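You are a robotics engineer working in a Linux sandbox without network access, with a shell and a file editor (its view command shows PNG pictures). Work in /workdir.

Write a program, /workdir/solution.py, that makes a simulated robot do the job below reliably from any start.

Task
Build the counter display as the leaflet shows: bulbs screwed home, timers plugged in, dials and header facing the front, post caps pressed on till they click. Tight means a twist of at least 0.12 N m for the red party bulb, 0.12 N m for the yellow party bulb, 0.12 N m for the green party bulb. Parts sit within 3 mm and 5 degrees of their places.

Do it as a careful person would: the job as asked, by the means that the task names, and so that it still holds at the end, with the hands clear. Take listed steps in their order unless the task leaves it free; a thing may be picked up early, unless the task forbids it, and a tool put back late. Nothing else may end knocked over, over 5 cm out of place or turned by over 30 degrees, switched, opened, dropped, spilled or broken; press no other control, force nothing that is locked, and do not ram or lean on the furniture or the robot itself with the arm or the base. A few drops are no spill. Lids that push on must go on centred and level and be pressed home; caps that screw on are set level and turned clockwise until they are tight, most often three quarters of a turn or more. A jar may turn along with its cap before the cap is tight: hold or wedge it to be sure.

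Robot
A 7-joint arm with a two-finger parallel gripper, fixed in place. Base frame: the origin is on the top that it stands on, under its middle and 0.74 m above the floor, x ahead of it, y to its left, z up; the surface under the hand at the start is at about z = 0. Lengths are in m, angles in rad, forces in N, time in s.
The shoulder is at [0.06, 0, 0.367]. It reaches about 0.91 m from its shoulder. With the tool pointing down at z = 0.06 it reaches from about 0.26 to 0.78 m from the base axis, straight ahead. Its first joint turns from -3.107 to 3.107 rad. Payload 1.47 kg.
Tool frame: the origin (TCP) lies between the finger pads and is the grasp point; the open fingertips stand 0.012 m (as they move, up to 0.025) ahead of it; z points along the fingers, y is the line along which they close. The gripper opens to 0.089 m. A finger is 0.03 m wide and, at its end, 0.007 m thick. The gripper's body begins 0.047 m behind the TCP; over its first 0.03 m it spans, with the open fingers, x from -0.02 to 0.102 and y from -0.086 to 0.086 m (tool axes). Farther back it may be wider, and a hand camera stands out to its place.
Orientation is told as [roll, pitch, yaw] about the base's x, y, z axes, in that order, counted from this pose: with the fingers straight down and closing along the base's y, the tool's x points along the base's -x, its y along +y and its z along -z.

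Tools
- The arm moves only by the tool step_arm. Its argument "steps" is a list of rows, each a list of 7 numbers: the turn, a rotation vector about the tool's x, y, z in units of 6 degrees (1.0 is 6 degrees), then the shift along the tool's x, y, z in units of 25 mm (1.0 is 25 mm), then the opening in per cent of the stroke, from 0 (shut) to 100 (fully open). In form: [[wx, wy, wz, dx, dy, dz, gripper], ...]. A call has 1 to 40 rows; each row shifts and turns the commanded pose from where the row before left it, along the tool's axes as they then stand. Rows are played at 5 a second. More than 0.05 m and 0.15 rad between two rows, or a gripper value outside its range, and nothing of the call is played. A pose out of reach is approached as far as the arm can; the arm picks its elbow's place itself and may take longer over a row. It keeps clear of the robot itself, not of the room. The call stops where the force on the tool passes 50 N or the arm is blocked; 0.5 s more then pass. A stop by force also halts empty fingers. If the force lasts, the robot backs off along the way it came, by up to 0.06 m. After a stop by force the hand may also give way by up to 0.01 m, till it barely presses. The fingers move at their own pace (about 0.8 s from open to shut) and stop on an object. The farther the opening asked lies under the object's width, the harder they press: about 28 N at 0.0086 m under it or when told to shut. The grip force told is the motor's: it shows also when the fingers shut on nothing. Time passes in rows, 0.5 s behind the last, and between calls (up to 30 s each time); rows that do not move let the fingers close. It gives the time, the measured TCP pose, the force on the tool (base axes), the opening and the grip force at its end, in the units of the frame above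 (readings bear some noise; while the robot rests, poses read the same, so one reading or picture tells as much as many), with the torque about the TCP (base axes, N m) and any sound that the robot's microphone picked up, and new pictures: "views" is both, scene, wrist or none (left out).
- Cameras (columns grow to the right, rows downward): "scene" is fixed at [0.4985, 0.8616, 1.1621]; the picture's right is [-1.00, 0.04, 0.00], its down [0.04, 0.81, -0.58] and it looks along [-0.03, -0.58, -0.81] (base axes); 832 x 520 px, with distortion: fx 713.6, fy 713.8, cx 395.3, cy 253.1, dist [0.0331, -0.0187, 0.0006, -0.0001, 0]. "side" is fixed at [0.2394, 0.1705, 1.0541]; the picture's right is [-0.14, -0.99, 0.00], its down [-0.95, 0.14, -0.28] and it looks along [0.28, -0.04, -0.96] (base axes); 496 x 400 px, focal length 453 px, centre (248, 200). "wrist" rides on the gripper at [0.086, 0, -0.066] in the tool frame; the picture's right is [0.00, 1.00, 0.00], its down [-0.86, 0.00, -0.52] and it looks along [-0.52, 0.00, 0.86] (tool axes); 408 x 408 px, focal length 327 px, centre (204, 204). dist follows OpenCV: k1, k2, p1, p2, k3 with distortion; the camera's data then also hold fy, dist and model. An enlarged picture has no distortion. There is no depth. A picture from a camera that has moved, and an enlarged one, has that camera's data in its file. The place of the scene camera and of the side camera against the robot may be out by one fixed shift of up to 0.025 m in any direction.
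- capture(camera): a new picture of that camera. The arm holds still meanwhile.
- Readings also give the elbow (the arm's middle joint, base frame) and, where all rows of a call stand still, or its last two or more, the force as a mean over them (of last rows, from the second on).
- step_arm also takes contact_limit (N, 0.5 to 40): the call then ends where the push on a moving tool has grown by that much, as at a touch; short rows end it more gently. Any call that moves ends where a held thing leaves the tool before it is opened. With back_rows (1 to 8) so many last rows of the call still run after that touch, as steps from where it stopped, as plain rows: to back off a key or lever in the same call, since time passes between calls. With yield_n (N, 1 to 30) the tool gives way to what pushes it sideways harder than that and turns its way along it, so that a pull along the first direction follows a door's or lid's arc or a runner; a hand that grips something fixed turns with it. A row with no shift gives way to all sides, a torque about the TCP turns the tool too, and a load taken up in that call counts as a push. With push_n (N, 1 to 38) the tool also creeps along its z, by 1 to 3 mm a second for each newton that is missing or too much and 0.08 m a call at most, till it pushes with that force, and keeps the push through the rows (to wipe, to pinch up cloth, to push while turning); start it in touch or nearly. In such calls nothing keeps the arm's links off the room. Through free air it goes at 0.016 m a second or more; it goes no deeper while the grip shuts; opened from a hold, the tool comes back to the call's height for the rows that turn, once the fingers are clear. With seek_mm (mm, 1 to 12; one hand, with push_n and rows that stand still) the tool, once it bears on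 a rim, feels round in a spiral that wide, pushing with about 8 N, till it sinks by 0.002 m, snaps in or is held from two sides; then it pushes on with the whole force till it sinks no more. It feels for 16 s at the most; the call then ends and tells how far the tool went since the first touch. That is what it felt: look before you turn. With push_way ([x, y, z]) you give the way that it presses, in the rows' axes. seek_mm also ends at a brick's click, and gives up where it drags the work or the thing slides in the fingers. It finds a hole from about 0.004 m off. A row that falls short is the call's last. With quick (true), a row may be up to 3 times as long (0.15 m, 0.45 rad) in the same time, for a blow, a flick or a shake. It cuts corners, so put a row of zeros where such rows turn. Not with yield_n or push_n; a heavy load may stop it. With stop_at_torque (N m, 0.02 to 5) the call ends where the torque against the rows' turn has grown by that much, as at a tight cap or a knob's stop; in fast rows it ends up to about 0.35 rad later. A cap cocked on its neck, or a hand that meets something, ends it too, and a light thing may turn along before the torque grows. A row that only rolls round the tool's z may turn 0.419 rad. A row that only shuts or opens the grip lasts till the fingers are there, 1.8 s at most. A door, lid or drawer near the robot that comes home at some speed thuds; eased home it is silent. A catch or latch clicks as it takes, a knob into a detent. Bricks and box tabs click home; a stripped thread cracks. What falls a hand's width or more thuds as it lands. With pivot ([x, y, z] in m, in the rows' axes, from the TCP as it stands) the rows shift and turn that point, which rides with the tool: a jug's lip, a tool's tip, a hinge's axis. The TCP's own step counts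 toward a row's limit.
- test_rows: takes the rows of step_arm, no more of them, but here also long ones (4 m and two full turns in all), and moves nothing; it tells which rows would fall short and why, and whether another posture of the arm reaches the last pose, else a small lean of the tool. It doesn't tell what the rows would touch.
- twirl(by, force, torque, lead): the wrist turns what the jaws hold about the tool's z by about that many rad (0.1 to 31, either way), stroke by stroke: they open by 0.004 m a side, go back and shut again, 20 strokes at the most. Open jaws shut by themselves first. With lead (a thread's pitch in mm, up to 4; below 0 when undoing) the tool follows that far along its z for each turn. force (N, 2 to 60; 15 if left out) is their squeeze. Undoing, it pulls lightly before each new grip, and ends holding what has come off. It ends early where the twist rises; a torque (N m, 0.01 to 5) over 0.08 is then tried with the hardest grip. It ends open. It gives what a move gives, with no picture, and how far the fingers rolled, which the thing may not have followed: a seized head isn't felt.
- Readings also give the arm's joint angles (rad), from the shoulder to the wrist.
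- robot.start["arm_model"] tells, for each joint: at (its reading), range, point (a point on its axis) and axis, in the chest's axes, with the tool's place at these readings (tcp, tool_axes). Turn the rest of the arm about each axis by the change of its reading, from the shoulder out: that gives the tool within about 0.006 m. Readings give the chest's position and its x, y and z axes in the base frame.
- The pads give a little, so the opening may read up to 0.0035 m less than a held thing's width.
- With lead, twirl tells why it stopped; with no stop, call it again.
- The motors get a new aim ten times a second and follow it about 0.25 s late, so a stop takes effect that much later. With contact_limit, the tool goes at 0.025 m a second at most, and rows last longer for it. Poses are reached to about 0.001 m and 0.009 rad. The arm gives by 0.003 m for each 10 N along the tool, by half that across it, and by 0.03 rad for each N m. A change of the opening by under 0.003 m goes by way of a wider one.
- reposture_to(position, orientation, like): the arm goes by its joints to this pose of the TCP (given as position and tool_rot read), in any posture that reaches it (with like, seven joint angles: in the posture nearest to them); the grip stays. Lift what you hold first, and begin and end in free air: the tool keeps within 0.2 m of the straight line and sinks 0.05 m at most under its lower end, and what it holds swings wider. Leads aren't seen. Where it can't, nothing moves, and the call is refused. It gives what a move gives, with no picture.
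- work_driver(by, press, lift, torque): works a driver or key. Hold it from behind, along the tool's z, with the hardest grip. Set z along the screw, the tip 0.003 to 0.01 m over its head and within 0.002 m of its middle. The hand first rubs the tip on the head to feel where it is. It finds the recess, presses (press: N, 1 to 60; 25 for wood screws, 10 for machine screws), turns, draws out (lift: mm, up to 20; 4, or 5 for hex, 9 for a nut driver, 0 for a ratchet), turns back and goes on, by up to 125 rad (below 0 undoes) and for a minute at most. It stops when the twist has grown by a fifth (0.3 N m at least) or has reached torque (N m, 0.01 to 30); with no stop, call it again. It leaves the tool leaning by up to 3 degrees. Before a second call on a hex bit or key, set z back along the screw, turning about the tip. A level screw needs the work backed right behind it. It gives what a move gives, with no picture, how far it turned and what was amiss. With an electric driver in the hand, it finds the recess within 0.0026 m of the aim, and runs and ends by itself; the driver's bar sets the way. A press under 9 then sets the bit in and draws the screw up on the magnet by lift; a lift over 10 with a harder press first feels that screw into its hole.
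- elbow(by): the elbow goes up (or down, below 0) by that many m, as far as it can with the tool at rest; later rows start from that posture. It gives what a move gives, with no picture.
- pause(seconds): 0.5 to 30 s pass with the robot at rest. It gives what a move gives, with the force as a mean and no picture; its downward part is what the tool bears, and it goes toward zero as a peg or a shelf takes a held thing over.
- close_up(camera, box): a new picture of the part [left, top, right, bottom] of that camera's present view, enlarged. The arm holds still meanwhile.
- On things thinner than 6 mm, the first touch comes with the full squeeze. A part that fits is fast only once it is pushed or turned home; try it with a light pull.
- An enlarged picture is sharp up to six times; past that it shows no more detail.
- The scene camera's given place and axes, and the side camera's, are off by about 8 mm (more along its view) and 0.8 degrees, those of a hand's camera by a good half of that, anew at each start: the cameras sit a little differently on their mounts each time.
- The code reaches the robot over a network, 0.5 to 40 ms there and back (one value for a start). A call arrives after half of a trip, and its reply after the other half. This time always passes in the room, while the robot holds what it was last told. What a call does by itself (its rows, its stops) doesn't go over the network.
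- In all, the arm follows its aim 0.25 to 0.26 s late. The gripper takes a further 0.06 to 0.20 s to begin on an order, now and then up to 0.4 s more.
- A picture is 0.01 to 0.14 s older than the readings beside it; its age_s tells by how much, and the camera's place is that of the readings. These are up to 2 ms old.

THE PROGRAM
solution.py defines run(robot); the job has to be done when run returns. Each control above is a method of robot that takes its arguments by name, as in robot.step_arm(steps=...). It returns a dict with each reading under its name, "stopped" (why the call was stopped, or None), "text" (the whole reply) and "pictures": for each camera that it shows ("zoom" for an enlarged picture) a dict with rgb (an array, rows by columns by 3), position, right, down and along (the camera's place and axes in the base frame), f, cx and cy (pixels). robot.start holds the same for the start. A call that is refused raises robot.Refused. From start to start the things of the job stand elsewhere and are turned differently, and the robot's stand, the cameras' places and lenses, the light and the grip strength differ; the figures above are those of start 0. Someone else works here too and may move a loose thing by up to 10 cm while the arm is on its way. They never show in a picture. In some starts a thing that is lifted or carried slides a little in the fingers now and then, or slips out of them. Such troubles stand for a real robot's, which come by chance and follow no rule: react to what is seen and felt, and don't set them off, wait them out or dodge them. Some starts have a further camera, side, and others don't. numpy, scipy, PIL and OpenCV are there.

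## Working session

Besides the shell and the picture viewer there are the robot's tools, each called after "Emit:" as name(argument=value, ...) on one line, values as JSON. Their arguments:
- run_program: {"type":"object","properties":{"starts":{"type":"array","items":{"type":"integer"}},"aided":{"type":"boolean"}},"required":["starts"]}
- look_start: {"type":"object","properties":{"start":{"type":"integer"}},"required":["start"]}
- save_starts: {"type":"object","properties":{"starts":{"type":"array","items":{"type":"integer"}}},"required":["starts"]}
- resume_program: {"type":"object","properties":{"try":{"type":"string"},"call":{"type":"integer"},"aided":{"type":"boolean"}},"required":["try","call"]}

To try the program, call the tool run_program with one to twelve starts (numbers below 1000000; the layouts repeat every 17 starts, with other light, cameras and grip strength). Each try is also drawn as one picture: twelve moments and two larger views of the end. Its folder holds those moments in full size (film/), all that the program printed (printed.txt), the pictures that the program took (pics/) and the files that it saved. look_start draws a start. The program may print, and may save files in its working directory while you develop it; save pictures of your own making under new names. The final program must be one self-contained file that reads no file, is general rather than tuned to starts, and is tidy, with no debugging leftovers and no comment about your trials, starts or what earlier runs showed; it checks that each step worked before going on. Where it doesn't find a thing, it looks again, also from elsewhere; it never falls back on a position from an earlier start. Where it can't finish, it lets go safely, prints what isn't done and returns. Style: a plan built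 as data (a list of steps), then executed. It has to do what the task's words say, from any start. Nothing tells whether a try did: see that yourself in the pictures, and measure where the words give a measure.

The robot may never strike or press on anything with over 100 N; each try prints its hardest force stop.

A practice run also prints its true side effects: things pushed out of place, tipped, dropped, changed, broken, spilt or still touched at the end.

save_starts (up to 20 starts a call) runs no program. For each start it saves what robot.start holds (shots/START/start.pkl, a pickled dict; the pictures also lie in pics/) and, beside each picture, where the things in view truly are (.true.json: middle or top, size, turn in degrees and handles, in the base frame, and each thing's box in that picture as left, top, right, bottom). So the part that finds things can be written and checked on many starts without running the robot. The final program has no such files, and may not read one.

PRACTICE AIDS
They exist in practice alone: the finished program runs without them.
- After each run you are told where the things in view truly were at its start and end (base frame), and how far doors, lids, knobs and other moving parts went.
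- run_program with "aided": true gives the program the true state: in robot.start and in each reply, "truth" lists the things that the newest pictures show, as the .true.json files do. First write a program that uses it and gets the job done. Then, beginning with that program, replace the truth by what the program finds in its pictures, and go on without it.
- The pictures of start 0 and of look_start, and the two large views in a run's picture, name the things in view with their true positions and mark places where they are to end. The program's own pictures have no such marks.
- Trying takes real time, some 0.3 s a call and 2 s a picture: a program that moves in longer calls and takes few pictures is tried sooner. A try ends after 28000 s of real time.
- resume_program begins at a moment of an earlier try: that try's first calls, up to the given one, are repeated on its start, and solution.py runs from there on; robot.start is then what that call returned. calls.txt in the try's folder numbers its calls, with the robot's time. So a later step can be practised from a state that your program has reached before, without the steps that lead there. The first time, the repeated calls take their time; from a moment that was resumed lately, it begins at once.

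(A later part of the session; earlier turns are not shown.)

```bash
cd /workdir && cat dev/src/70_eyes.py
```

```text
# ---------------------------------------------------------------- looking with the hand camera

def is_sound(result, support=0.5):
    return result.support > support and result.count >= 20


def settle(views, kind, guess, slide, loose=False):
    """The pose of a part that lies near the guess, and the fit.  Unless `loose`, it keeps to its way of lying."""
    pivot, play = guess @ pose(kind.anchor), kind.play
    if loose or tilt_of(guess) > 0.3:
        pivot, play = pose(pivot[:3, 3]), (0.008, 0.2, 0.2, 0.2) if loose else (0.002, 0.08, 0.08, 0.2)
    return fit_pose(views, kind.outline, guess, (0.01, 0.01, play[0]), play[1:],
                    (0.003, 0.002, 0.0012, 0.0007, 0.0005), slide, pivot)


def recognise(view, kind, guess, slide):
    """Like settle, but it also tries the part turned round, and gives None if the part is not there."""
    best, least = None, 0
    for turn in kind.lookalike:
        found, result = settle([view], kind, guess @ turn, slide)
        if is_sound(result) and result.merit > least and kind.faces_right(view, found):
            best, least = (found, result), 1.15 * result.merit
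    return best


def likeness(view, kind, T, reach):
    """A quick measure of how well the part shows within reach of T, and the pixel that its anchor then has."""
    seen = inv(view.pose) @ T
    anchor = apply(seen, kind.anchor)
    shape = kind.outline(inv(seen)[:3, 3])[::2]
    shape = shape[view.sees(apply(T, shape[:, :3]))]
    if len(shape) < 10:
        return -1, view.pixels(anchor)
    shift, score = best_shift(view, shape, *edge_pixels(view, shape, seen), reach * view.focal[0] / anchor[2], 8)
    return score * len(shape) ** 0.3, view.pixels(anchor) + shift


def peaks(view, kind):
    """The pixels where parts of this kind may show, the likeliest first."""
    scale = view.focal[0] / norm(view.on_level(view.centre, 0.04) - view.pose[:3, 3])
    marks = kind.marks(view.rgb, scale)
    size = 2 * int(1.5 * kind.blur * scale) + 1
    rows, columns = np.nonzero((marks == cv2.dilate(marks, np.ones((size, size)))) & (marks > 0.03))
    found = []
    for pixel in np.c_[columns, rows][np.argsort(-marks[rows, columns])][:300]:
        if all(norm(pixel - other) > size / 2 for other in found):
            found.append(pixel)
    return found


def ways_of_lying(view, kind, pixel, level, count=6):
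    """The poses, all unlike each other, that go best with a part that shows at this pixel."""
    def placed(T, where):
        anchor = apply(T, kind.anchor)
        return pose(view.on_level(where, anchor[2]) - anchor) @ T

    rated = []
    for _, rest in kind.rests:
        for turn in turns(24)[:24 // len(kind.alike) if abs(rest[2, 2]) > 0.99 else 24]:
            T = raised(turn @ rest, level)
            score, where = likeness(view, kind, placed(T, pixel), 2 * kind.blur)
            rated.append((score, placed(T, where)))
    found = []
    for _, T in sorted(rated, key=lambda pair: -pair[0]):
        if len(found) < count and all(apart(T, other)[1] > 20 * DEG for other in found):
            found.append(T)
    return found


class Eyes:
    """Finds the kit and its parts, and sees how a part lies in the hand."""

    def __init__(self, cell):
        self.cell, self.arm = cell, cell.arm
        self.mount, self.balance = np.eye(4), 1.0

    def view(self, box=None):
        view = View(self.arm.picture(box), self.mount, self.balance)
        view.fingers = moved(self.arm.tool, finger_blocks(self.arm.gap))
        if self.cell.held:
            self.cell.held.pose = self.arm.tool @ self.cell.hold
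        return view

    def focus(self, view, part=None):
        """Sets what may hide a part, or else the plinth, in this view."""
        cell = self.cell
        view.screens = view.fingers + [piece for other in cell.parts if other.seen and other is not part
                                       for piece in moved(other.pose, other.kind.blocks)]
        if part:
            view.screens += moved(cell.kit, PLINTH) + moved(cell.board, BOARD[1:])
        return view

    def look_at(self, point, distance, sides=None, slant=20 * DEG, part=None, margin=0.015):
        """A view of a point, if it can be had from one of the azimuths `sides` and that far off the vertical."""
        cell = self.cell
        aim = apply(CAMERA_IN_TOOL, distance * unit(np.array((0, -0.08, 1))))
        ways = np.array(list(itertools.product(np.arange(12) * 30 * DEG, np.array((-20, -5, 10, 25)) * DEG)))
        poses = np.array([hand_pose(point, *way) @ pose(-aim) for way in ways])
        blocks = cell.blocks()
        costs = cell.rate(poses[:, None], self.arm.balls(), blocks, margin) + 2 * np.abs(27 * DEG - ways[:, 1] - slant)
        if sides is not None:
            costs += 1.5 * np.abs(wrap(ways[:, :1] - sides)).min(1)
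        if part:
            spots = apply(part.pose, part.kind.balls[:, :3])
            costs += [3 * screened(eye, spots, cell.blocks(part)).mean() for eye in (poses @ CAMERA_IN_TOOL)[:, :3, 3]]
        for i in np.argsort(costs)[:4]:
            if np.isfinite(costs[i]):
                try:
                    cell.travel(poses[i])
                    return self.view()
                except Lost:
                    raise
                except Trouble:
                    continue
        raise Trouble('there is no place to look from')

    def glance(self):
        """The kit's rough pose from the fixed cameras; the arm makes way for them if it has to."""
        arm = self.arm
        cameras = [name for name in ('scene', 'side') if name in arm.robot.start['pictures']]
        for swing in (0, 0.9, -0.9, 0.01):
            if swing:
                self.cell.travel(hand_pose((0.06 + 0.33 * np.cos(swing), 0.33 * np.sin(swing), 0.42), swing))
            for name in cameras + ['wrist']:
                kit = find_plinth(View(arm.robot.capture(camera=name)['pictures'][name]))
                if kit is not None:
                    yield kit

    def survey(self, homes):
        """Finds the kit, measures the hand camera's mount on the plinth, and looks where the parts are."""
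        cell = self.cell
        for kit in self.glance():
            self.lay_out(kit, homes)
            first = self.look_at(apply(kit, 0.05 * Z), 0.38, slant=10 * DEG, margin=0.06)
            kit = find_plinth(first)
            if kit is not None:
                break
        else:
            raise Trouble('the plinth is not to be seen')
        self.lay_out(kit, homes)
        self.balance = white_balance(first, kit)
        views, heading = [first], azimuth(kit[:, 0])
        for at, distance, side, slant in (((0.27, 0.07, 0.05), 0.34, 180, 15), ((0.13, 0, 0.06), 0.17, 90, 30),
                                          ((0, -0.01, 0.06), 0.19, 200, 30), ((-0.13, 0, 0.06), 0.17, 0, 30),
                                          ((-0.27, 0.07, 0.08), 0.36, 0, 20)):
            views.append(self.look_at(apply(cell.kit, at), distance, heading + side * DEG, slant * DEG, margin=0.03))
            self.align(views)
        if self.align(views).support < 0.5:
            raise Trouble('the pictures of the plinth do not agree')
        self.lay_out(cell.kit, homes)
        overviews = [views[1] if apply(inv(cell.kit), part.place)[0] > 0 else views[-1] for part in cell.parts]
        for part, view in zip(cell.parts, overviews):
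            self.track(part, view)
        for part, view in zip(cell.parts, overviews):
            if not part.seen:
                self.search(part, view)

    def lay_out(self, kit, homes):
        self.cell.kit = self.cell.board = kit
        self.cell.parts = [Part(kind, kit @ home) for kind, home in homes]

    def align(self, views):
        """Refines the kit's pose and the camera's mount on all views so far."""
        for view in views:
            self.focus(view)
        self.cell.kit, self.mount, result = calibrate(
            views, self.cell.kit, self.mount, (0.01, 0.01, 1e-5, 1e-5, 1e-5, 0.03), (0.005,) * 3 + (0.012,) * 3, 0.012)
        for view in views:
            view.pose = view.given @ self.mount
        return result

    def check_plinth(self, view):
        """Follows the plinth if it has shifted a little; False if it is not where it was."""
        kit, result = fit_pose([self.focus(view)], plinth_outline, self.cell.kit, (0.002, 0.002, 1e-6),
                               (1e-6, 1e-6, 0.003), (0.003, 0.0015, 0.0008, 0.0005))
        if result.support > 0.5 and result.count > 40:
            self.cell.move_kit(kit)
        return result.support > 0.5 or result.count < 40 * result.support

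    def refind_plinth(self):
        cell = self.cell
        for side in np.arange(3) * 120 * DEG:
            view = self.look_at(apply(cell.kit, 0.05 * Z), 0.4, side, 10 * DEG, margin=0.06)
            kit = find_plinth(self.focus(view))
            if kit is not None:
                return cell.move_kit(fit_pose([view], plinth_outline, kit, (0.005, 0.005, 1e-6), (1e-6, 1e-6, 0.02),
                                              (0.003, 0.002, 0.001, 0.0006))[0])
        raise Trouble('the plinth is not to be seen')

    def track(self, part, view):
        """Whether a view shows the part about where it was; its pose is then brought up to date."""
        found = recognise(self.focus(view, part), part.kind, part.pose, 0.008)
        part.seen = bool(found) and is_sound(found[1], 0.65)
        if part.seen:
            part.pose = found[0]
        return part.seen

    def sightings(self, part, view):
        """Poses, with their fits, in which a part shows in places that no known thing takes up."""
        kind, cell = part.kind, self.cell
        twins = [other.place for other in cell.parts if other.kind is kind and other.seen and other is not part]

        def is_open(point):
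            x, y, _ = apply(inv(cell.board), point)
            return abs(x) < 0.65 and -0.35 < y < 0.26 and all(norm((point - twin)[:2]) > 0.02 for twin in twins)

        spots = [(pixel, view.on_level(pixel, 0.04)) for pixel in peaks(self.focus(view, part), kind)]
        spots = [(pixel, point) for pixel, point in spots if is_open(point) and view.sees(point[None])[0]]
        for pixel, point in spots[:4]:
            fits = [settle([view], kind, T, 0.004) for T in ways_of_lying(view, kind, pixel, cell.level(point))]
            yield sorted((pair for pair in fits if is_open(apply(pair[0], kind.anchor))), key=lambda pair: -pair[1].merit)

    def study(self, part, guesses):
        """Settles from two sides how a part lies, given the likely poses; False if none of them fits."""
        kind, part.pose = part.kind, guesses[0]
        part.seen, side = True, azimuth(part.pose[:, 2]) + 40 * DEG
        views = [self.focus(self.look_at(part.place, 0.18 + kind.anchor[2], side + turn, 35 * DEG, part), part)
                 for turn in (0, np.pi)]
        guesses = guesses + [part.pose @ turn for turn in kind.lookalike[1:]]
        for view in views:
            guesses += ways_of_lying(view, kind, view.project(part.place), self.cell.level(part.place), 4)
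        fits = [settle(views, kind, T, 0.006, loose=True) for T in guesses]
        found, result = max(fits, key=lambda pair: pair[1].merit * all(kind.faces_right(view, pair[0]) for view in views))
        part.seen = is_sound(result, 0.55)
        if part.seen:
            part.pose = found
        return part.seen

    def spot(self, part, view):
        """Looks for a part all over a view, and from nearer by unless it plainly stands upright; True if it is found."""
        found = []
        for fits in self.sightings(part, view):
            if fits and is_sound(fits[0][1], 0.45):
                T, result = fits[0]
                if result.support > 0.8 and tilt_of(T) < 0.1 and len(part.kind.lookalike) == 1:
                    part.pose, part.seen = T, True
                    return True
                found.append(fits)
                if result.support > 0.7:
                    break
        found.sort(key=lambda fits: -fits[0][1].support)
        return any(self.study(part, [T for T, _ in fits[:4]]) for fits in found[:2])

    def search(self, part, view=None):
        """Looks for a part: in the given view, from round where it was, and then all over the board."""
        cell, last, part.seen = self.cell, part.pose, False
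        near = np.r_[part.place[:2], 0.04]
        stations = sorted((apply(cell.board, (x, y, 0.03)) for y in (0.1, -0.15) for x in (-0.35, 0, 0.35)),
                          key=lambda point: norm(point - near))
        for i, point in enumerate([None] * bool(view) + [near] * 2 + stations):
            try:
                if point is not None:
                    cell.open_to(STROKE)
                    view = self.look_at(point, 0.26 if point is near else 0.36, 2.2 * i, 25 * DEG)
                if self.track(part, view) or self.spot(part, view):
                    return
            except Trouble:
                part.seen = False
            part.pose = last

    def review(self, point):
        """Looks whether the loose parts round a point are still where they were."""
        self.cell.open_to(STROKE)
        view = self.look_at(point, 0.3)
        near = [part for part in self.cell.parts if not part.fitted and norm(part.place - point) < 0.13]
        for part in [part for part in near if not self.track(part, view)]:
            self.search(part, view)

    def check_hold(self, view):
        """Measures how the part lies between the pads, where it can slide and turn."""
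        cell, part = self.cell, self.cell.held
        kind, seen = part.kind, inv(CAMERA_IN_TOOL @ self.mount)
        free = (0.003, 0.0002, 0.003, 0.001 + 0.2 * max(kind.rolls), 0.05, 0.001)

        def measure(views, hold, reaches, slide=0.0):
            result = fit([(self.focus(each, part), kind.outline, lambda values: seen @ nudge(values) @ hold)
                          for each in views], free, reaches, slide)
            return nudge(result.values) @ hold, result

        hold, result = measure([view], cell.hold, (0.0012, 0.0012, 0.0007))
        if result.support < 0.75:
            trials = [pose(turn=(roll, swing, 0)) @ cell.hold for roll in kind.rolls for swing in np.arange(-24, 25, 3) * DEG]
            trials.sort(key=lambda trial: -likeness(view, kind, self.arm.tool @ trial, 0.006)[0])
            fits = [measure([view], trial, (0.002, 0.0012, 0.0007), 0.006) for trial in trials[:6]] + [(hold, result)]
            hold, result = max(fits, key=lambda pair: pair[1].merit * (1 - 0.5 * apart(pair[0], cell.hold)[1]))
        if is_sound(result):
            points = apply(self.arm.tool @ hold, kind.outline(apply(inv(hold), CAMERA_IN_TOOL[:3, 3]))[:, :3])
            points = points[view.sees(points)]
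            rows = view.project(points)[:, 1]
            views = [view, self.view(view.box_around(points[rows < rows.min() + 60], 12))]
            cell.carry(part, measure(views, hold, (0.001, 0.0006, 0.0004))[0])

    def shows_home(self, part, goal, views):
        """Whether the views show a part at its goal, to within 3 mm and 5 degrees."""
        kind = part.kind
        goal = min((goal @ turn for turn in kind.alike), key=lambda T: apart(T, part.pose)[1])
        found, result = fit_pose([self.focus(view, part) for view in views], kind.outline, goal, (0.0001, 0.0001, 0.006),
                                 kind.wobble, (0.004, 0.003, 0.002, 0.0012, 0.0007, 0.0005))
        part.seen = is_sound(result) and all(kind.faces_right(view, found) for view in views)
        if part.seen:
            part.pose = found
        return part.seen and misplacement(kind, found, goal) < 1

    def inspect(self, part, goal):
        """Looks, from several sides if need be, whether a part is at its goal."""
        kind, views = part.kind, []
        front = azimuth(self.cell.kit[:, 1]) + np.array((0, np.pi))
        for turn in (0, 0.7, -0.7):
            sides = front + turn if turn or isinstance(kind, Card) else None
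            distance = 0.13 + 2 * kind.anchor[2] * (1 + abs(turn))
            part.seen = True
            views.append(self.look_at(apply(goal, kind.anchor), distance, sides, 45 * DEG, part))
            if self.shows_home(part, goal, views):
                return True
        return False


def misplacement(kind, T, goal):
    """How far a part is from its place, as a share of what is allowed."""
    distance = norm(apply(T, kind.anchor) - apply(goal, kind.anchor))
    return max(distance / 0.003, apart(T, goal)[1] / (5 * DEG))
```

```bash
cd /workdir && cat dev/src/80_build.py dev/src/90_main.py
```

```text
# ---------------------------------------------------------------- handling the parts

@dataclass
class Step:
    """Which kind of part goes where, and the methods that start it in its seat and bring it home.

    `mouth` is its pose in the kit frame as it enters its seat.
    """
    title: str
    kind: Kind
    mouth: np.ndarray
    start: str
    finish: str
    part: Part = None
    state: str = 'open'

    def goal(self, kit):
        return raised(kit @ self.mouth, -self.kind.sunk)


class Builder:
    HOVER, LIFT, APPROACH = 0.06, 0.04, 0.025

    def __init__(self, robot):
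        self.arm = Arm(robot)
        self.cell = Cell(self.arm)
        self.eyes = Eyes(self.cell)
        self.grip = self.taken_from = None
        self.misses = []

    def perform(self, step):
        """Carries out a step, trying again when something goes wrong; True once it is seen to be done."""
        for _ in range(7):
            try:
                if step.state == 'open':
                    if not self.cell.held:
                        self.fetch(step)
                    getattr(self, step.start)(step)
                if step.state == 'started':
                    getattr(self, step.finish)(step)
                self.confirm(step)
                return True
            except Trouble as trouble:
                print(f'{step.title}: {trouble}')
                if isinstance(trouble, Lost):
                    self.release().seen = False
        return False

    def confirm(self, step):
        """Looks whether the part is home.  If not, it is due for another push, or for a new start."""
        part, goal = step.part, step.goal(self.cell.kit)
        part.fitted = self.eyes.inspect(part, goal)
        if part.fitted:
            step.state = 'done'
            return
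        if not part.seen:
            self.eyes.refind_plinth()
            self.eyes.search(part)
        x, y, z = apply(inv(step.goal(self.cell.kit)), part.pose[:3, 3])
        in_seat = np.hypot(x, y) < 0.004 and z < step.kind.sunk
        step.state = 'started' if in_seat and (step.state != 'pressed' or step.kind.clicks) else 'open'
        raise Trouble('it does not sit in its place')

    def look_over(self, plan):
        """Checks the whole display once more; gives the steps that have come undone."""
        cell, undone = self.cell, []
        cell.open_to(STROKE)
        views = [self.eyes.look_at(apply(cell.kit, (0, 0, 0.1)), 0.4, azimuth(cell.kit[:, 0]) + side, 35 * DEG, margin=0.04)
                 for side in (-30 * DEG, -150 * DEG)]
        for step in plan:
            if not self.eyes.shows_home(step.part, step.goal(cell.kit), views):
                try:
                    self.confirm(step)
                except Trouble:
                    undone.append(step)
        return undone

    def stand_back(self):
        """Lays down what is still in the hand, and takes the hand away from the display."""
        if self.cell.held:
            self.set_down(self.taken_from)
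        if self.cell.kit is not None:
            self.eyes.look_at(apply(self.cell.kit, 0.1 * Z), 0.4, margin=0.06)

    # ------------------------------------------------------------ picking up

    def rate_grips(self, part, grips, places, taking=False):
        """What each grip costs on each short way of the part (n, m, 4, 4), at whose first pose the hand comes or goes."""
        costs = np.zeros((len(grips), len(places)))
        openings = np.array([(grip.opening if taking else grip.width + 0.009, grip.width) for grip in grips])
        tools = np.array([grip.on(places) if taking else places @ grip.tool for grip in grips])
        for opening, width in np.unique(openings, axis=0):
            rows = (openings == (opening, width)).all(1)
            paths = tools[rows].reshape(-1, *places.shape[1:])
            paths = np.concatenate([paths[:, :1] @ pose(-self.HOVER * Z), paths], axis=1)
            balls = np.vstack([hand_balls(opening), finger_balls(width)[:8]])
            costs[rows] = self.cell.rate(paths, balls, self.cell.blocks(part)).reshape(-1, len(places))
        for miss in self.misses:
            costs += norm(tools[:, :, 0, :3] - miss[:3], axis=2) @ (0.1, 0, 0.1, 1) < 0.02
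        leans = tilt_of(tools[:, :, 0] @ DOWN)
        return costs + 0.5 * leans + leans ** 2

    def seatings(self, step, part, grips):
        """The ways to seat a part (its pose at the mouth, its leading corner, its way from the seat out), and their costs."""
        kind, ways = step.kind, []
        for turn, corner in itertools.product(turns(2) if kind.reversible else kind.alike, kind.corners):
            mouth = self.cell.kit @ step.mouth @ turn
            ways.append((mouth, corner, [raised(mouth, -kind.depth), mouth @ kind.entering(corner, 0, -0.005),
                                         mouth @ kind.entering(corner, 0, self.APPROACH)]))
        costs = self.rate_grips(part, grips, np.array([way[2] for way in ways]))
        costs[:, len(kind.corners):] += 3 * kind.reversible
        return ways, costs

    def takings(self, part):
        """The ways to take a part up: the cost, its pose, and the grip."""
        poses = part.pose @ np.array(part.kind.alike)
        costs = self.rate_grips(part, part.kind.grips, np.stack([poses, raised(poses, self.LIFT)], axis=1), True)
        return [(row.min() + grip.cost, poses[row.argmin()], grip)
                for row, grip in zip(costs, part.kind.grips) if np.isfinite(row.min())]

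    def direct_moves(self, step, part, takings):
        """Moves that lead straight to the seat: the cost, the part, its pose, the grip, and its pose at the end."""
        ways, costs = self.seatings(step, part, [grip for *_, grip in takings])
        return [(cost + row.min(), part, T, grip, ways[row.argmin()][2][0]) for (cost, T, grip), row in zip(takings, costs)]

    def stopovers(self, step, part, takings):
        """Moves that lay the part down in the open, and nearer to upright if that can be done."""
        kind, pairs, moves = step.kind, [], []
        for (cost, T, grip), (stage, rest), turn in itertools.product(takings, kind.rests, kind.alike):
            lean = tilt_of(rest @ turn @ grip.tool @ DOWN)
            if lean < 62 * DEG and stage in kind.steady:
                pairs.append((cost + 6 * stage, lean, T, grip, rest @ turn))
        spots = np.array([pose(spot) @ turn for spot in self.cell.free_spots(part) for turn in turns(12)])
        for cost, _, T, grip, rest in sorted(pairs, key=lambda pair: pair[0] + pair[1])[:12]:
            row = self.rate_grips(part, [grip], np.stack([spots @ rest, raised(spots @ rest, self.LIFT)], axis=1))[0]
            moves.append((cost + row.min(), part, T, grip, spots[row.argmin()] @ rest))
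        return moves

    def choose(self, step):
        """The part to take next, the grip, and where to lay it down first if it cannot be seated like that."""
        parts = [part for part in self.cell.parts if part.kind is step.kind and not part.fitted]
        for part in parts:
            if not part.seen:
                self.eyes.search(part)
        if not any(part.seen for part in parts):
            raise Trouble('it is nowhere to be seen')
        takings = {part: self.takings(part) for part in parts if part.seen}
        for plan_moves in [self.direct_moves] + [self.stopovers] * bool(step.kind.steady):
            moves = [move for part, ways in takings.items() if ways for move in plan_moves(step, part, ways)]
            for cost, part, T, grip, end in sorted(moves, key=lambda move: move[0])[:8]:
                if np.isfinite(cost) and self.arm.can_reach(grip.on(T)) and self.arm.can_reach(end @ grip.tool):
                    part.pose = T
                    return part, grip, end if plan_moves == self.stopovers else None
        self.eyes.review(parts[0].place)
        raise Trouble('there is no way to take hold of it')

    def fetch(self, step):
        """Picks a part up in a grip that will do for its seat."""
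        cell, eyes = self.cell, self.eyes
        for _ in range(8):
            part, grip, stopover = self.choose(step)
            planned = part.pose
            cell.open_to(grip.opening)
            cell.travel(grip.on(planned) @ pose(-self.HOVER * Z))
            view = eyes.view()
            if not eyes.track(part, view):
                eyes.search(part, view)
            elif np.all(np.less(apart(grip.on(planned), grip.on(part.pose)), (0.006, 0.12))):
                step.part = part
                self.take(part, grip)
                if stopover is None:
                    return
                self.set_down(stopover)
        raise Trouble('it does not keep still')

    def take(self, part, grip):
        arm, target = self.arm, grip.on(part.pose)
        complaint = 'the hand met something on its way to the part'
        if arm.move(target @ pose(-0.05 * Z), target, pace=0.005, contact_limit=4):
            hold = pose(apply(inv(arm.tool), target[:3, 3]) * (1, 0, 1)) @ inv(grip.tool)
            arm.set_opening(0.0)
            complaint = 'the fingers did not close on the part'
            if 0.55 * grip.width < arm.gap < grip.width + 0.002 + 0.04 * abs(grip.roll):
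                self.grip, self.taken_from, arm.width = grip, part.pose, grip.width
                self.cell.carry(part, hold)
                if arm.move(raised(arm.tool, self.LIFT), pace=0.005, contact_limit=14):
                    return
                complaint = 'the part is stuck'
                self.release()
            arm.set_opening(grip.opening)
        self.misses.append(target)
        arm.glide(target @ pose(-self.HOVER * Z), pace=0.01)
        self.eyes.review(part.place)
        raise Trouble(complaint)

    # ------------------------------------------------------------ putting down

    def put(self, *poses, **options):
        """Moves the held part through poses; True if nothing stopped it."""
        return self.arm.move(*(T @ inv(self.cell.hold) for T in poses), **options)

    def sunk(self, mouth):
        return mouth[2, 3] - (self.arm.tool @ self.cell.hold)[2, 3]

    def release(self):
        """Notes that the hand is empty, and gives the part that it held."""
        part, self.arm.width = self.cell.held, 0.0
        part.pose = self.arm.tool @ self.cell.hold
        self.cell.carry(None, None)
        return part

    def let_go(self):
        self.release()
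        self.arm.set_opening(self.grip.width + 0.009)
        self.withdraw()

    def withdraw(self):
        arm = self.arm
        goal = arm.tool @ pose(-0.055 * Z)
        arm.glide(goal, pace=0.015)
        if apart(arm.tool, goal)[0] > 0.004:
            arm.glide(goal, pace=0.015)

    def set_down(self, T):
        """Lowers the held part to a pose till it touches, and lets go."""
        self.cell.travel(raised(T, self.LIFT) @ inv(self.cell.hold))
        self.put(raised(T, 0.01), pace=0.005, contact_limit=4)
        self.put(raised(T, -0.01), pace=0.002, contact_limit=3)
        self.let_go()

    # ------------------------------------------------------------ starting a part in its seat

    def line_up(self, step):
        """Brings the held part over its seat and looks at both; gives its pose at the mouth and the leading corner."""
        cell, eyes = self.cell, self.eyes
        for _ in range(4):
            hold, kit = cell.hold, cell.kit
            ways, costs = self.seatings(step, cell.held, [Grip(inv(hold), self.grip.width, 0, 0)])
            if not np.isfinite(costs.min()):
                break
            mouth, corner, way = ways[costs.argmin()]
            cell.travel(way[-1] @ inv(hold))
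            view = eyes.view()
            if self.grip.width > 0.01:
                eyes.check_hold(view)
            if not eyes.check_plinth(view):
                eyes.refind_plinth()
            elif np.all(np.less(apart(hold, cell.hold), (0.008, 0.06))):
                return cell.kit @ inv(kit) @ mouth, corner
        self.set_down(self.taken_from)
        raise Trouble('it lies badly in the hand')

    def push_in(self, step, mouth):
        """Pushes the part down as far as it goes with the force that suits it."""
        arm, kind = self.arm, step.kind
        if kind.depth - self.sunk(mouth) > 0.015:
            arm.move(raised(arm.tool, self.sunk(mouth) - kind.depth + 0.005), pace=0.005, contact_limit=kind.push)
        for _ in range(3):
            arm.move(raised(arm.tool, self.sunk(mouth) - kind.depth - 0.012), pace=0.002, contact_limit=kind.push)
            if self.sunk(mouth) > kind.depth - (0.008 if kind.clicks else 0.002):
                break

    def lower_in(self, step):
        """Lowers the held part into the mouth of its seat, feeling for it if need be, and pushes it in."""
        arm, kind = self.arm, step.kind
        mouth, _ = self.line_up(step)
        along, arm.clicked = unit(np.cross(arm.tool[:3, 1], Z)), False
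        for x, y in ((0, 0), (1, 0), (-1, 0), (0, 1), (0, -1), (2, 0), (-2, 0)):
            aim = pose(0.0018 * (x * along + y * np.cross(Z, along))) @ mouth
            self.put(raised(aim, 0.007), pace=0.008)
            self.put(raised(aim, -kind.probe), pace=0.0015, contact_limit=max(4, kind.push / 2))
            if self.sunk(mouth) > 0.6 * kind.probe:
                self.push_in(step, mouth)
                step.state = 'home' if (arm.clicked if kind.clicks else kind.depth == kind.sunk) else 'started'
                return self.let_go()
            self.put(raised(arm.tool @ self.cell.hold, 0.007))
        self.put(raised(mouth, self.APPROACH))
        self.set_down(self.taken_from)
        raise Trouble('it does not find its seat')

    def slide_in(self, step):
        """Hooks one lower corner of a card into its groove, brings it up to the groove's end, levels it and lowers it."""
        arm, kind = self.arm, step.kind
        mouth, corner = self.line_up(step)

        def hang(inset, height, slope=1.0, **options):
            return self.put(pose(aside * mouth[:3, 1]) @ mouth @ kind.entering(corner, inset, height, slope), **options)

        def corner_place():
            x, _, z = apply(inv(mouth) @ arm.tool @ self.cell.hold, corner * kind.HALF * X)
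            return kind.HALF - corner * x, z

        height = -kind.HOOK
        for aside in (0, 0.001, -0.001, 0):
            hang(0.004, 0.008, pace=0.008)
            if hang(0.004, height, pace=0.0015, contact_limit=3.5):
                break
        else:
            height = corner_place()[1] + 0.004
            hang(0.004, height)
        stops = [np.inf]
        while len(stops) < 5 and not hang(-0.007, height, pace=0.0007, contact_limit=1 + len(stops) / 2):
            stops.append(corner_place()[0])
            if abs(stops[-1]) < 0.0012 or abs(stops[-1] - stops[-2]) < 0.0007:
                hang(stops[-1] + 0.0007, height, 0, turn=kind.SLOPE / 10, contact_limit=4)
                hang(stops[-1] + 0.0007, max(-0.02, 0.003 - kind.depth), 0, pace=0.002, contact_limit=4)
                if self.sunk(mouth) > 0.003:
                    self.push_in(step, mouth)
                break
        if self.sunk(mouth) > 0.65 * kind.depth:
            step.state = 'home'
            return self.let_go()
        arm.glide(raised(arm.tool, max(self.sunk(mouth), 0) + 0.03), pace=0.008)
        self.set_down(self.taken_from)
        raise Trouble('it does not find its groove')

    # ------------------------------------------------------------ bringing a part home

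    def press_home(self, step):
        """Presses on the middle of the part's top with the tips of the shut fingers."""
        arm, cell, kind = self.arm, self.cell, step.kind
        cell.open_to(0.0)
        top = apply(step.goal(np.eye(4)), kind.top)
        leans = [spin(axis, lean) for axis in (X, Y) for lean in both_ways(0, 12, 24, 36)]
        tools = np.array([cell.kit @ hand_pose(top, side) @ lean @ pose(-tip_reach(0) * Z)
                          for side in (0, np.pi) for lean in leans])
        costs = cell.rate(np.stack([raised(tools, 0.04), tools], axis=1), hand_balls(0), cell.blocks(step.part), -0.002)
        tool = tools[np.argmin(costs + 3 * tilt_of(tools @ DOWN))]
        above = raised(tool, 0.025 + step.part.pose[2, 3] - step.goal(cell.kit)[2, 3])
        cell.travel(above)
        arm.move(raised(tool, -0.01), pace=0.003, contact_limit=4)
        arm.move(raised(tool, -0.02), pace=0.001, contact_limit=kind.press - 6)
        step.state, step.part.pose = 'pressed', step.goal(cell.kit)
        arm.glide(raised(above, 0.02), pace=0.015)
        cell.open_to(0.06)

    def screw_home(self, step):
        """Turns a bulb clockwise, stroke by stroke, till it is tight; the camera keeps away from the robot."""
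        arm, cell, kind = self.arm, self.cell, step.kind
        swing, wide, firm, twist = 1.5, 2 * kind.RADIUS + 0.012, 2 * kind.RADIUS - 0.0045, 0.2
        globe = apply(raised(step.goal(cell.kit), 0.006), kind.anchor)
        tool = hand_pose(globe, azimuth(globe - arm.chain.shoulder) + swing)
        cell.open_to(wide)
        cell.travel(raised(tool, self.HOVER))
        arm.picture()
        if not arm.move(tool, pace=0.005, contact_limit=4):
            self.withdraw()
            return
        for _ in range(12):
            arm.opening = firm
            nudge_in = [[0, 0, 0, 0, 0, 0.0007 / 0.025, arm.per_cent()]]
            tight = not arm.play(arm.still() + nudge_in + arm.roll(2 * swing, 0.2), stop_at_torque=twist)
            tight = tight and not arm.play(arm.roll(0.5, 0.04), stop_at_torque=twist)
            arm.set_opening(wide)
            if tight:
                step.state, step.part.pose = 'home', step.goal(cell.kit)
                return self.withdraw()
            back = wrap(azimuth(tool[:, 0]) - azimuth(arm.tool[:, 0]) - swing) + swing
            arm.play(arm.roll(-back, 0.4))
            arm.glide(tool)
        self.withdraw()
        raise Trouble('it does not get tight')


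# ---------------------------------------------------------------- the job

BULBS = {'red': Bulb(RED), 'yellow': Bulb(YELLOW), 'green': Bulb(GREEN)}
TICKETS = {'red': Ticket(RED), 'yellow': Ticket(YELLOW), 'green': Ticket(GREEN)}
TIMER, POST, HEADER, CAP = Timer(), Post(), Header(BLUE), Cap(ORANGE)
SIDES = ('left', 'right')
POST_TOP = PLINTH_TOP + Post.LENGTH

# The places that the kit board has for its parts; they only tell where to look first.
HOMES = ([(BULBS[colour], pose((0.245, y, BOARD_TOP))) for colour, y in zip(BULBS, (0.16, -0.02, 0.07))]
         + [(TIMER, pose((0.36, y, BOARD_TOP + 0.003))) for y in (0.015, 0.145)]
         + [(TICKETS[colour], pose((-0.245, y, BOARD_TOP))) for colour, y in zip(TICKETS, (0.115, 0.185, 0.045))]
         + [(POST, pose((-0.325, y, BOARD_TOP))) for y in (0.03, 0.13)]
         + [(HEADER, pose((-0.395, 0.09, BOARD_TOP), np.pi / 2 * Z))]
         + [(CAP, pose((x, -0.045, BOARD_TOP))) for x in (-0.31, -0.24)])


def make_plan():
    """The leaflet's steps in their order."""
    return ([Step(f'screw in the {colour} bulb', BULBS[colour], pose(top), 'lower_in', 'screw_home')
             for colour, top in zip(BULBS, LAMPS)]
            + [Step(f'plug in the {side} timer', TIMER, pose(top), 'lower_in', 'press_home')
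               for side, top in zip(SIDES, OUTLETS)]
            + [Step(f'slot in the {colour} ticket', TICKETS[colour], pose(top), 'slide_in', 'press_home')
               for colour, top in zip(TICKETS, SLOTS)]
            + [Step(f'stand up the {side} post', POST, pose(top) @ turn, 'lower_in', 'press_home')
               for side, top, turn in zip(SIDES, SLEEVES, turns(2))]
            + [Step('slide in the header', HEADER, pose((0, SLEEVES[0][1], POST_TOP)), 'slide_in', 'press_home')]
            + [Step(f'press on the {side} cap', CAP, pose((*top[:2], POST_TOP)), 'lower_in', 'press_home')
               for side, top in zip(SIDES, SLEEVES)])


def build(builder, plan):
    builder.eyes.survey(HOMES)
    if all(builder.perform(step) for step in plan):
        for step in builder.look_over(plan):
            builder.perform(step)


def run(robot):
    plan, builder = make_plan(), Builder(robot)
    for stage in (lambda: build(builder, plan), builder.stand_back):
        try:
            stage()
        except (Trouble, robot.Refused) as trouble:
            print(f'Stopped: {trouble}')
    left = [step.title for step in plan if step.state != 'done']
    print('Not done: ' + '; '.join(left) if left else 'The display is built.')
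```

```bash
cd /workdir && cat dev/aid.py; cat dev/ed.py; cat dev/build.sh; cat dev/dump.py
```

```text
import pickle,time,traceback
np.set_printoptions(suppress=True,precision=1,linewidth=170)
LAY=[(.4428,.0809,-135),(.4074,.0452,-135),(.256,.12,-90),(.256,.32,-90),(.256,-.18,-90),(.256,.02,-90)]
NAMES={**{k:c+' party bulb' for c,k in BULBS.items()},**{k:c+' price ticket' for c,k in TICKETS.items()},TIMER:'dial timer',POST:'grooved post',HEADER:'header board',CAP:'post cap'}
MID={Bulb:.0392,Timer:.028,Ticket:.018,Post:.0885,Header:.065,Cap:.009}
MAXCALLS,MAXREAL=650,2000
class Runaway(Exception): pass
def ticket_no(tag):
    import os
    for i in range(99):
        try: os.mkdir('/tmp/var_%s_%d'%(tag,i));return i
        except FileExistsError: pass
class Spy:
    """Logs what truly happens."""
    def __init__(self,robot):
        self._r=robot;self.start=robot.start;self.Refused=robot.Refused;self.n=0;self.things=[dict(t) for t in robot.start.get('truth',[])];self.rel=None;self.time=0;self.builder=None;self.t0=time.time();self.pics=0
    def __getattr__(self,name):
        f=getattr(self._r,name)
        def call(**kw):
            if self.n>MAXCALLS or time.time()-self.t0>MAXREAL: raise Runaway()
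            self.n+=1;self.pics+=name in('capture','close_up')
            try: r=f(**kw)
            except self.Refused as e: print('  ~refused',self.n,name,str(e)[:200]);raise
            self.watch(name,r);return r
        return call
    def kit(self,p): 
        K=self.builder.cell.board;return (1000*apply(inv(K),p)).round() if K is not None else p
    def watch(self,name,r):
        self.time=r.get('time',self.time)
        if r.get('heard'): print('  ~heard',self.n,name,r['heard'])
        if r.get('stopped') and 'as much as was asked' not in r['stopped'] and 'torque asked' not in r['stopped']: print('  ~stopped',self.n,name,r['stopped'][:150])
        if 'truth' not in r: return
        cell=self.builder.cell;arm=cell.arm
        tool=pose(r['position'], Rotation.from_euler('xyz', r['tool_rot']).as_rotvec()) @ DOWN if 'position' in r else arm.tool
        held=cell.held;used=set()
        if held is None: self.rel=None
        for t in r['truth']:
            same=[(norm(np.subtract(o['centre'],t['centre'])),i) for i,o in enumerate(self.things) if o['name']==t['name'] and i not in used]
            rel=apply(inv(tool),t['centre'])
            inhand=held is not None and NAMES[held.kind]==t['name'] and norm(rel-apply(cell.hold,MID[type(held.kind)]*Z))<0.035
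            if inhand and self.rel is not None: i=self.rel[0]
            else:
                same=[x for x in same if self.rel is None or x[1]!=self.rel[0]] or same
                if not same or (min(same)[0]>0.03 and len([o for o in self.things if o['name']==t['name']])<sum(NAMES[k]==t['name'] for k,_ in HOMES)): self.things.append(dict(t));used.add(len(self.things)-1);continue
                i=min(same)[1]
            used.add(i);o=self.things[i];d=norm(np.subtract(o['centre'],t['centre']))
            if inhand:
                if self.rel is None: self.rel=(i,rel)
                if norm(rel-self.rel[1])>0.0025: print('  ~slide',self.n,name,t['name'],(1000*(rel-self.rel[1])).round(1),'tilt',t['tilt']);self.rel=(i,rel)
            elif (d>0.0045 or abs(t['tilt']-o['tilt'])>3) and name!='twirl': print('  ~moved',self.n,name,'t=%.0f'%self.time,t['name'],self.kit(o['centre']),'->',self.kit(t['centre']),'yaw',o['yaw'],t['yaw'],'tilt',t['tilt'],'tcp',self.kit(tool[:3,3]))
            self.things[i]=dict(t)
    def off(self,part,goal):
        c=apply(goal,MID[type(part.kind)]*Z);t=min([t for t in self.things if t['name']==NAMES[part.kind]],key=lambda t:norm(c-t['centre']));return 1000*self.builder.cell.kit[:3,:3].T@(t['centre']-c)
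    def err(self,part):
        c=apply(part.pose,MID[type(part.kind)]*Z);ts=[t for t in self.things if t['name']==NAMES[part.kind]]
        if not ts: return ''
        t=min(ts,key=lambda t:norm(c-t['centre']));yaw=np.arctan2(part.pose[1,0],part.pose[0,0])
        per=2*np.pi/len(part.kind.alike);dy=(yaw-t['yaw']*DEG+per/2)%per-per/2
        return 'err %s yaw %s tilt %.1f/%d'%(1000*self.builder.cell.kit[:3,:3].T@(c-t['centre']),'-' if isinstance(part.kind,Bulb) else round(dy/DEG),tilt_of(part.pose)/DEG,t['tilt'])
def wrap_method(cls,name,after):
    f=getattr(cls,name)
    def g(self,*a,**k):
        r=f(self,*a,**k);after(self,r,*a);return r
    setattr(cls,name,g)
SPY=None;LAST={};DUMP=[]
_fit=fit
def fit(*a,**k):
    LAST['fit']=r=_fit(*a,**k);return r
_View=View.__init__
def _vi(self,picture,*a):
    _View(self,picture,*a);self.n=SPY.n if SPY else 0;self.picture=picture
View.__init__=_vi
def dump(tag,eyes,views,part):
    cell=eyes.cell;ix=lambda p:None if p is None else cell.parts.index(p)
    pickle.dump(dict(tag=tag,views=[(v.picture,v.fingers) for v in views],mount=eyes.mount,balance=eyes.balance,kit=cell.kit,board=cell.board,poses=[p.pose for p in cell.parts],fitted=[p.fitted for p in cell.parts],seen=[p.seen for p in cell.parts],part=ix(part),held=ix(cell.held),hold=cell.hold,tool=cell.arm.tool,gap=cell.arm.gap,truth=[dict(t) for t in SPY.things]),open('d%04d_%s%s.pkl'%(views[0].n,tag,'' if part is None else ix(part)),'wb'))
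_track=Eyes.track
def track(self,part,view):
    dump('spot',self,[view],part);r=_track(self,part,view);q=settle([view],part.kind,part.pose,0)[1]
    print(' spot',view.n,NAMES[part.kind],r,SPY.err(part),'sup %.2f n %d'%(q.support,q.count));return r
Eyes.track=track
_spot=Eyes.spot
def spot(self,part,view):
    t=time.process_time();r=_spot(self,part,view);print(' find',view.n,NAMES[part.kind],r,SPY.err(part),'cpu %.1f'%(time.process_time()-t));return r
Eyes.spot=spot
_study=Eyes.study
def study(self,part,guesses):
    n=SPY.n;r=_study(self,part,guesses);vs=[v for v in DUMP if v.n>n];dump('study',self,vs,part);q=settle(vs,part.kind,part.pose,0)[1]
    print(' study',SPY.n,NAMES[part.kind],r,SPY.err(part),'sup %.2f n %d'%(q.support,q.count));return r
Eyes.study=study
_view=Eyes.view
def view_(self,box=None):
    v=_view(self,box);DUMP.append(v);del DUMP[:-4];return v
Eyes.view=view_
_ch=Eyes.check_hold
def ch(self,r):
    h=self.cell.hold;_ch(self,r);cell=self.cell;h2=cell.hold;cell.hold=h;dump('hold',self,[v for v in DUMP if v.n>=r.n],cell.held);cell.hold=h2
    cell.held.pose=self.arm.tool@cell.hold
    print(' hold',r.n,'foot shift',1000*(cell.hold-h)[:3,3],'turn',turn_of(cell.hold@inv(h))/DEG,SPY.err(cell.held),'sup %.2f n %d'%(LAST['fit'].support,LAST['fit'].count));return r
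Eyes.check_hold=ch
_cp=Eyes.check_plinth
def cp(self,view):
    k=self.cell.kit;r=_cp(self,view);d=1000*(inv(k)@self.cell.kit)[:2,3]
    if norm(d)>0.5 or LAST['fit'].support<0.5: print('  plinth',d,'sup %.2f n %d'%(LAST['fit'].support,LAST['fit'].count))
    return r
Eyes.check_plinth=cp
wrap_method(Builder,'choose',lambda s,r,step:print(' choose',SPY.n,'lean %d seat %d roll %d w %d'%(round(tilt_of(r[1].on(r[0].pose)@DOWN)/DEG),round(tilt_of(r[1].tool@DOWN)/DEG),round(r[1].roll/DEG),1000*r[1].width),'' if r[2] is None else 'stopover %s tilt %d'%(SPY.kit(r[2][:3,3]),tilt_of(r[2])/DEG)))
wrap_method(Builder,'push_in',lambda s,r,step,mouth:print(' sunk',SPY.n,'%.1f of %.1f'%(1000*s.sunk(mouth),1000*step.kind.depth)))
_play=Arm.play
def play(self,rows,**k):
    r=_play(self,rows,**k)
    if 'stop_at_torque' in k: print(' stroke' if r else ' tight',SPY.n,'twist %.2f'%self.twist,'F',self.force,'gap %.1f'%(1000*self.gap),'q7 %.2f'%self.q[6],'tcp',1000*apply(inv(SPY.builder.cell.kit),self.tool[:3,3]),[t['centre'][2] for t in SPY.things if 'bulb' in t['name'] and norm(t['centre']-self.tool[:3,3])<.04])
    return r
Arm.play=play
_mis=misplacement
_insp=Eyes.inspect
def insp(self,part,goal):
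    n=SPY.n;r=_insp(self,part,goal);vs=[v for v in DUMP if v.n>n];dump('confirm',self,vs,part);print(' confirm',SPY.n,r,'views',len(vs),'%.2f'%LAST.pop('mis',9),SPY.err(part),'true off',SPY.off(part,goal),'sup %.2f n %d'%(LAST['fit'].support,LAST['fit'].count));return r
Eyes.inspect=insp
def misplacement(*a):
    LAST['mis']=r=_mis(*a);return r
_put=Builder.put
def put(self,*a,**k):
    r=_put(self,*a,**k)
    if not r: print('  touch',SPY.n,'foot',1000*apply(inv(self.cell.kit),(self.arm.tool@self.cell.hold)[:3,3]),'goal',1000*apply(inv(self.cell.kit),a[-1][:3,3]),'F',self.arm.force)
    return r
Builder.put=put
wrap_method(Eyes,'align',lambda s,r,views:len(views)==6 and print(' align',len(views),'sup %.2f n %d'%(r.support,r.count),'kit',1000*s.cell.kit[:2,3],'%.2f'%(np.arctan2(s.cell.kit[1,0],s.cell.kit[0,0])/DEG),'mount',1000*s.mount[:3,3],1000*turn_of(s.mount)))
def setup(robot):
    global SPY
    SPY=Spy(robot);SPY.builder=b=Builder(SPY);return b
_perform=Builder.perform
def perform(self,step):
    if ONLY and not any(w in step.title for w in ONLY): return True
    print('==',step.title,'call',SPY.n,'t=%.0f'%SPY.time)
    r=_perform(self,step)
    if not r and self.cell.held: self.set_down(self.taken_from)
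    return True
Builder.perform=perform
def run(robot):
    builder=setup(robot);plan=make_plan();bad=[]
    try:
        builder.eyes.survey(HOMES)
        for step in plan: builder.perform(step)
        if all(s.state=='done' for s in plan):
            print('== look over call',SPY.n)
            for step in builder.look_over(plan): builder.perform(step)
        builder.stand_back()
    except Exception as e: traceback.print_exc(file=__import__('sys').stdout,limit=-3);bad.append(repr(e))
    print(' '*2900+'NOT DONE',[s.title for s in plan if s.state!='done' and (not ONLY or any(w in s.title for w in ONLY))],bad,'calls',SPY.n,'real',round(time.time()-SPY.t0),'cpu',round(time.process_time()),'pics',SPY.pics)
ONLY=()
def sub(f,a,b,n=1):
    f={'0':'00_head','1':'10_kin','2':'20_arm','3':'30_vision','4':'40_kit','5':'50_parts','6':'60_cell','7':'70_eyes','8':'80_build','9':'90_main'}.get(f,f)
    f='/workdir/dev/aid.py' if f=='aid' else '/workdir/dev/src/%s.py'%f
    s=open(f).read(); assert a in s,(f,a); open(f,'w').write(s.replace(a,b,n))
def cut(f,a,b,new):
    """replace from a up to (not including) b"""
    f={'0':'00_head','1':'10_kin','2':'20_arm','3':'30_vision','4':'40_kit','5':'50_parts','6':'60_cell','7':'70_eyes','8':'80_build','9':'90_main'}.get(f,f)
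    f='/workdir/dev/aid.py' if f=='aid' else '/workdir/dev/src/%s.py'%f
    s=open(f).read(); i=s.index(a); j=s.index(b,i) if b else len(s); open(f,'w').write(s[:i]+new+s[j:])
#!/bin/bash
# build.sh [experiment.py]: concatenates the sources (and an experiment that overrides run) into solution.py
cd /workdir; cat dev/src/*.py $@ > solution.py; python3 -m pyflakes solution.py 2>/dev/null; python3 -c "import ast;ast.parse(open('solution.py').read())"
from util import *
class FakeArm: pass
def load(f):
    d=pickle.load(open(f,'rb'));cell=Cell.__new__(Cell);cell.kit,cell.board=d['kit'],d['board']
    cell.parts=[Part(k,T,se,fi) for (k,_),T,fi,se in zip(HOMES,d['poses'],d['fitted'],d.get('seen',[True]*13))]
    cell.held=None if d['held'] is None else cell.parts[d['held']];cell.hold=d['hold'];cell.arm=FakeArm();cell.arm.tool=d['tool'];cell.arm.gap=d['gap']
    eyes=Eyes(cell);eyes.mount,eyes.balance=d['mount'],d['balance'];part=None if d['part'] is None else cell.parts[d['part']];views=[]
    for pic,fingers in d['views']:
        v=View(pic,eyes.mount,eyes.balance);v.fingers=fingers;views.append(eyes.focus(v,part))
    return d,eyes,views,part
NAMES={**{k:c+' party bulb' for c,k in BULBS.items()},**{k:c+' price ticket' for c,k in TICKETS.items()},TIMER:'dial timer',POST:'grooved post',HEADER:'header board',CAP:'post cap'}
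MID={Bulb:.0392,Timer:.028,Ticket:.018,Post:.0885,Header:.065,Cap:.009}
def truth(d,part,T=None):
    T=part.pose if T is None else T;c=apply(T,MID[type(part.kind)]*Z)
    t=min([t for t in d['truth'] if t['name']==NAMES[part.kind]],key=lambda t:norm(c-t['centre']))
    return t,pose(t['centre'],t['yaw']*DEG*Z)@pose(-MID[type(part.kind)]*Z)
def err(d,part,T=None):
    T=part.pose if T is None else T;t,G=truth(d,part,T);c=apply(T,MID[type(part.kind)]*Z)
    return 'err(own) %s turn %s tilt/%d'%(1000*G[:3,:3].T@(c-t['centre']),turn_of(inv(G)@T)/DEG,t['tilt'])
```

```bash
cd /workdir && python3 dev/brief.py 20:3 | cut -c1-170 | head -120
```

```text
##### /workdir/runs/020_start3
== screw in the red bulb call 17 t=77
 hold 30 foot shift [ 1.4 -3.5 -1.4] turn [4.1 1.1 0.1] err [-0.1 0.9 1.2] yaw - tilt 4.2/5 sup 0.76 n 116
 ~stopped 72 step_arm stopped in row 7: the torque grew by the amount asked; the commanded pose is now the measured one
 ~stopped 73 step_arm stopped in row 3: the torque grew by the amount asked; the commanded pose is now the measured one
== screw in the yellow bulb call 78 t=205
 ~stopped 133 step_arm stopped in row 7: the torque grew by the amount asked; the commanded pose is now the measured one
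 ~stopped 134 step_arm stopped in row 3: the torque grew by the amount asked; the commanded pose is now the measured one
 confirm 141 True views 2 0.33 err [-0.3 -0.1 0.1] yaw - tilt 0.7/0 true off [ 0.8 -0.1 0.5] sup 0.85 n 120
== screw in the green bulb call 141 t=321
 stroke 170 twist 0.04 F [-7.3 3.2 -0.1] gap 43.8 q7 1.49 tcp [ 70.9 3.3 103.6] [0.088]
 ~stopped 190 step_arm stopped in row 8: the torque grew by the amount asked; the commanded pose is now the measured one
 ~stopped 191 step_arm stopped in row 7: the torque grew by the amount asked; the commanded pose is now the measured one
 confirm 196 True views 1 0.89 err [ 1.4 1.6 -2.2] yaw - tilt 2.0/0 true off [-0.1 -1.2 0.5] sup 0.90 n 62
== plug in the right timer call 224 t=488
 choose 226 lean 31 seat 90 roll 0 w 32 stopover [ 57. 130. 53.] tilt 89
 spot 229 dial timer True err [ 0.8 -2.1 -1. ] yaw -98 tilt 90.8/90 sup 0.71 n 57
 touch 237 foot [ 57.3 130. 52.1] goal [ 56.9 129.5 42.9] F [-0.7 -0.1 0.2]
 touch 254 foot [149.3 -20.6 56.9] goal [148. -22. 50.] F [ 0.7 -1.1 2. ]
 touch 257 foot [147.5 -19.9 56.7] goal [148. -20.2 50. ] F [0.1 0.3 0.5]
 touch 260 foot [147.8 -24. 53.1] goal [148. -23.8 50. ] F [-0.4 -0.5 -1.1]
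 ~slide 264 step_arm dial timer [ 3.4 0.2 -1.5] tilt 4
 ~moved 265 step_arm t=576 dial timer [148. -21. 70.] -> [148. -23. 70.] yaw -90.0 -90.0 tilt 0 tcp [149. 23. 83.]
== slot in the red ticket call 276 t=600
slot in the red ticket: there is no free way
slot in the red ticket: there is no free way
slot in the red ticket: there is no free way
slot in the red ticket: there is no free way
slot in the red ticket: there is no free way
slot in the red ticket: there is no free way
slot in the red ticket: there is no free way
 touch 288 foot [-246.6 114.3 7.5] goal [-246.3 114.5 -1. ] F [ 0.8 -0.7 0.2]
== slot in the yellow ticket call 290 t=630
 touch 307 foot [ 2. -66.2 41.6] goal [ 1.6 -66. 40.2] F [-0.6 0.8 -0.9]
 touch 308 foot [ 0.7 -66.3 40.9] goal [ 1.6 -66. 38. ] F [-1.5 1. 0.4]
== stand up the left post call 336 t=726
 hold 350 foot shift [-2.1 0.3 3. ] turn [-0. -1.6 -0. ] err [-0.3 0.3 -2.3] yaw 0 tilt 1.7/0 sup 0.80 n 73
 sunk 355 37.5 of 35.0
 confirm 362 True views 2 0.62 err [ 0.1 0.2 -1.2] yaw -3 tilt 0.2/0 true off [-0.3 -0.5 0.5] sup 0.82 n 144
== slide in the header call 385 t=821
 spot 390 header board True err [-0.4 3.8 -0.1] yaw 0 tilt 0.0/0 sup 0.97 n 62
 ~slide 395 reposture_to header board [1. 0. 3.1] tilt 6
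 touch 400 foot [ -1.8 64.5 215.1] goal [ -7.5 66. 215.4] F [-0.1 -1.3 -1.2]
 touch 401 foot [ -1.9 65.2 215.7] goal [ -7.5 66. 215.4] F [-0.3 -1.7 -0.4]
 sunk 407 138.2 of 142.0
 confirm 412 True views 1 0.37 err [ 2.3 -0.3 1. ] yaw 0 tilt 0.6/0 true off [-2.5 -0.2 -0. ] sup 1.00 n 40
== press on the left cap call 412 t=882
 hold 423 foot shift [-1.8 0.8 1.9] turn [-0. 0.3 0. ] err [-0.1 1.1 -2.2] yaw 0 tilt 0.4/0 sup 0.71 n 42
 sunk 427 11.2 of 9.0
 confirm 433 True views 2 0.73 err [-0.2 0.1 -0.2] yaw 0 tilt 3.7/0 true off [-0.5 0.5 -0. ] sup 0.90 n 90
== press on the right cap call 433 t=923
 hold 446 foot shift [2. 0.3 0.8] turn [-0. 5.2 -0. ] err [0.4 1.1 0.9] yaw 0 tilt 5.2/0 sup 0.97 n 32
 ~slide 450 step_arm post cap [0.5 0.9 2.6] tilt 5
 hold 451 foot shift [-1.8 0.4 1. ] turn [ 0.1 -6.8 -0.1] err [0.6 0.6 0.6] yaw 0 tilt 6.9/5 sup 0.75 n 46
 NOT DONE ['slot in the red ticket'] [] calls 466 real 1145 cpu 295 pics 70
```

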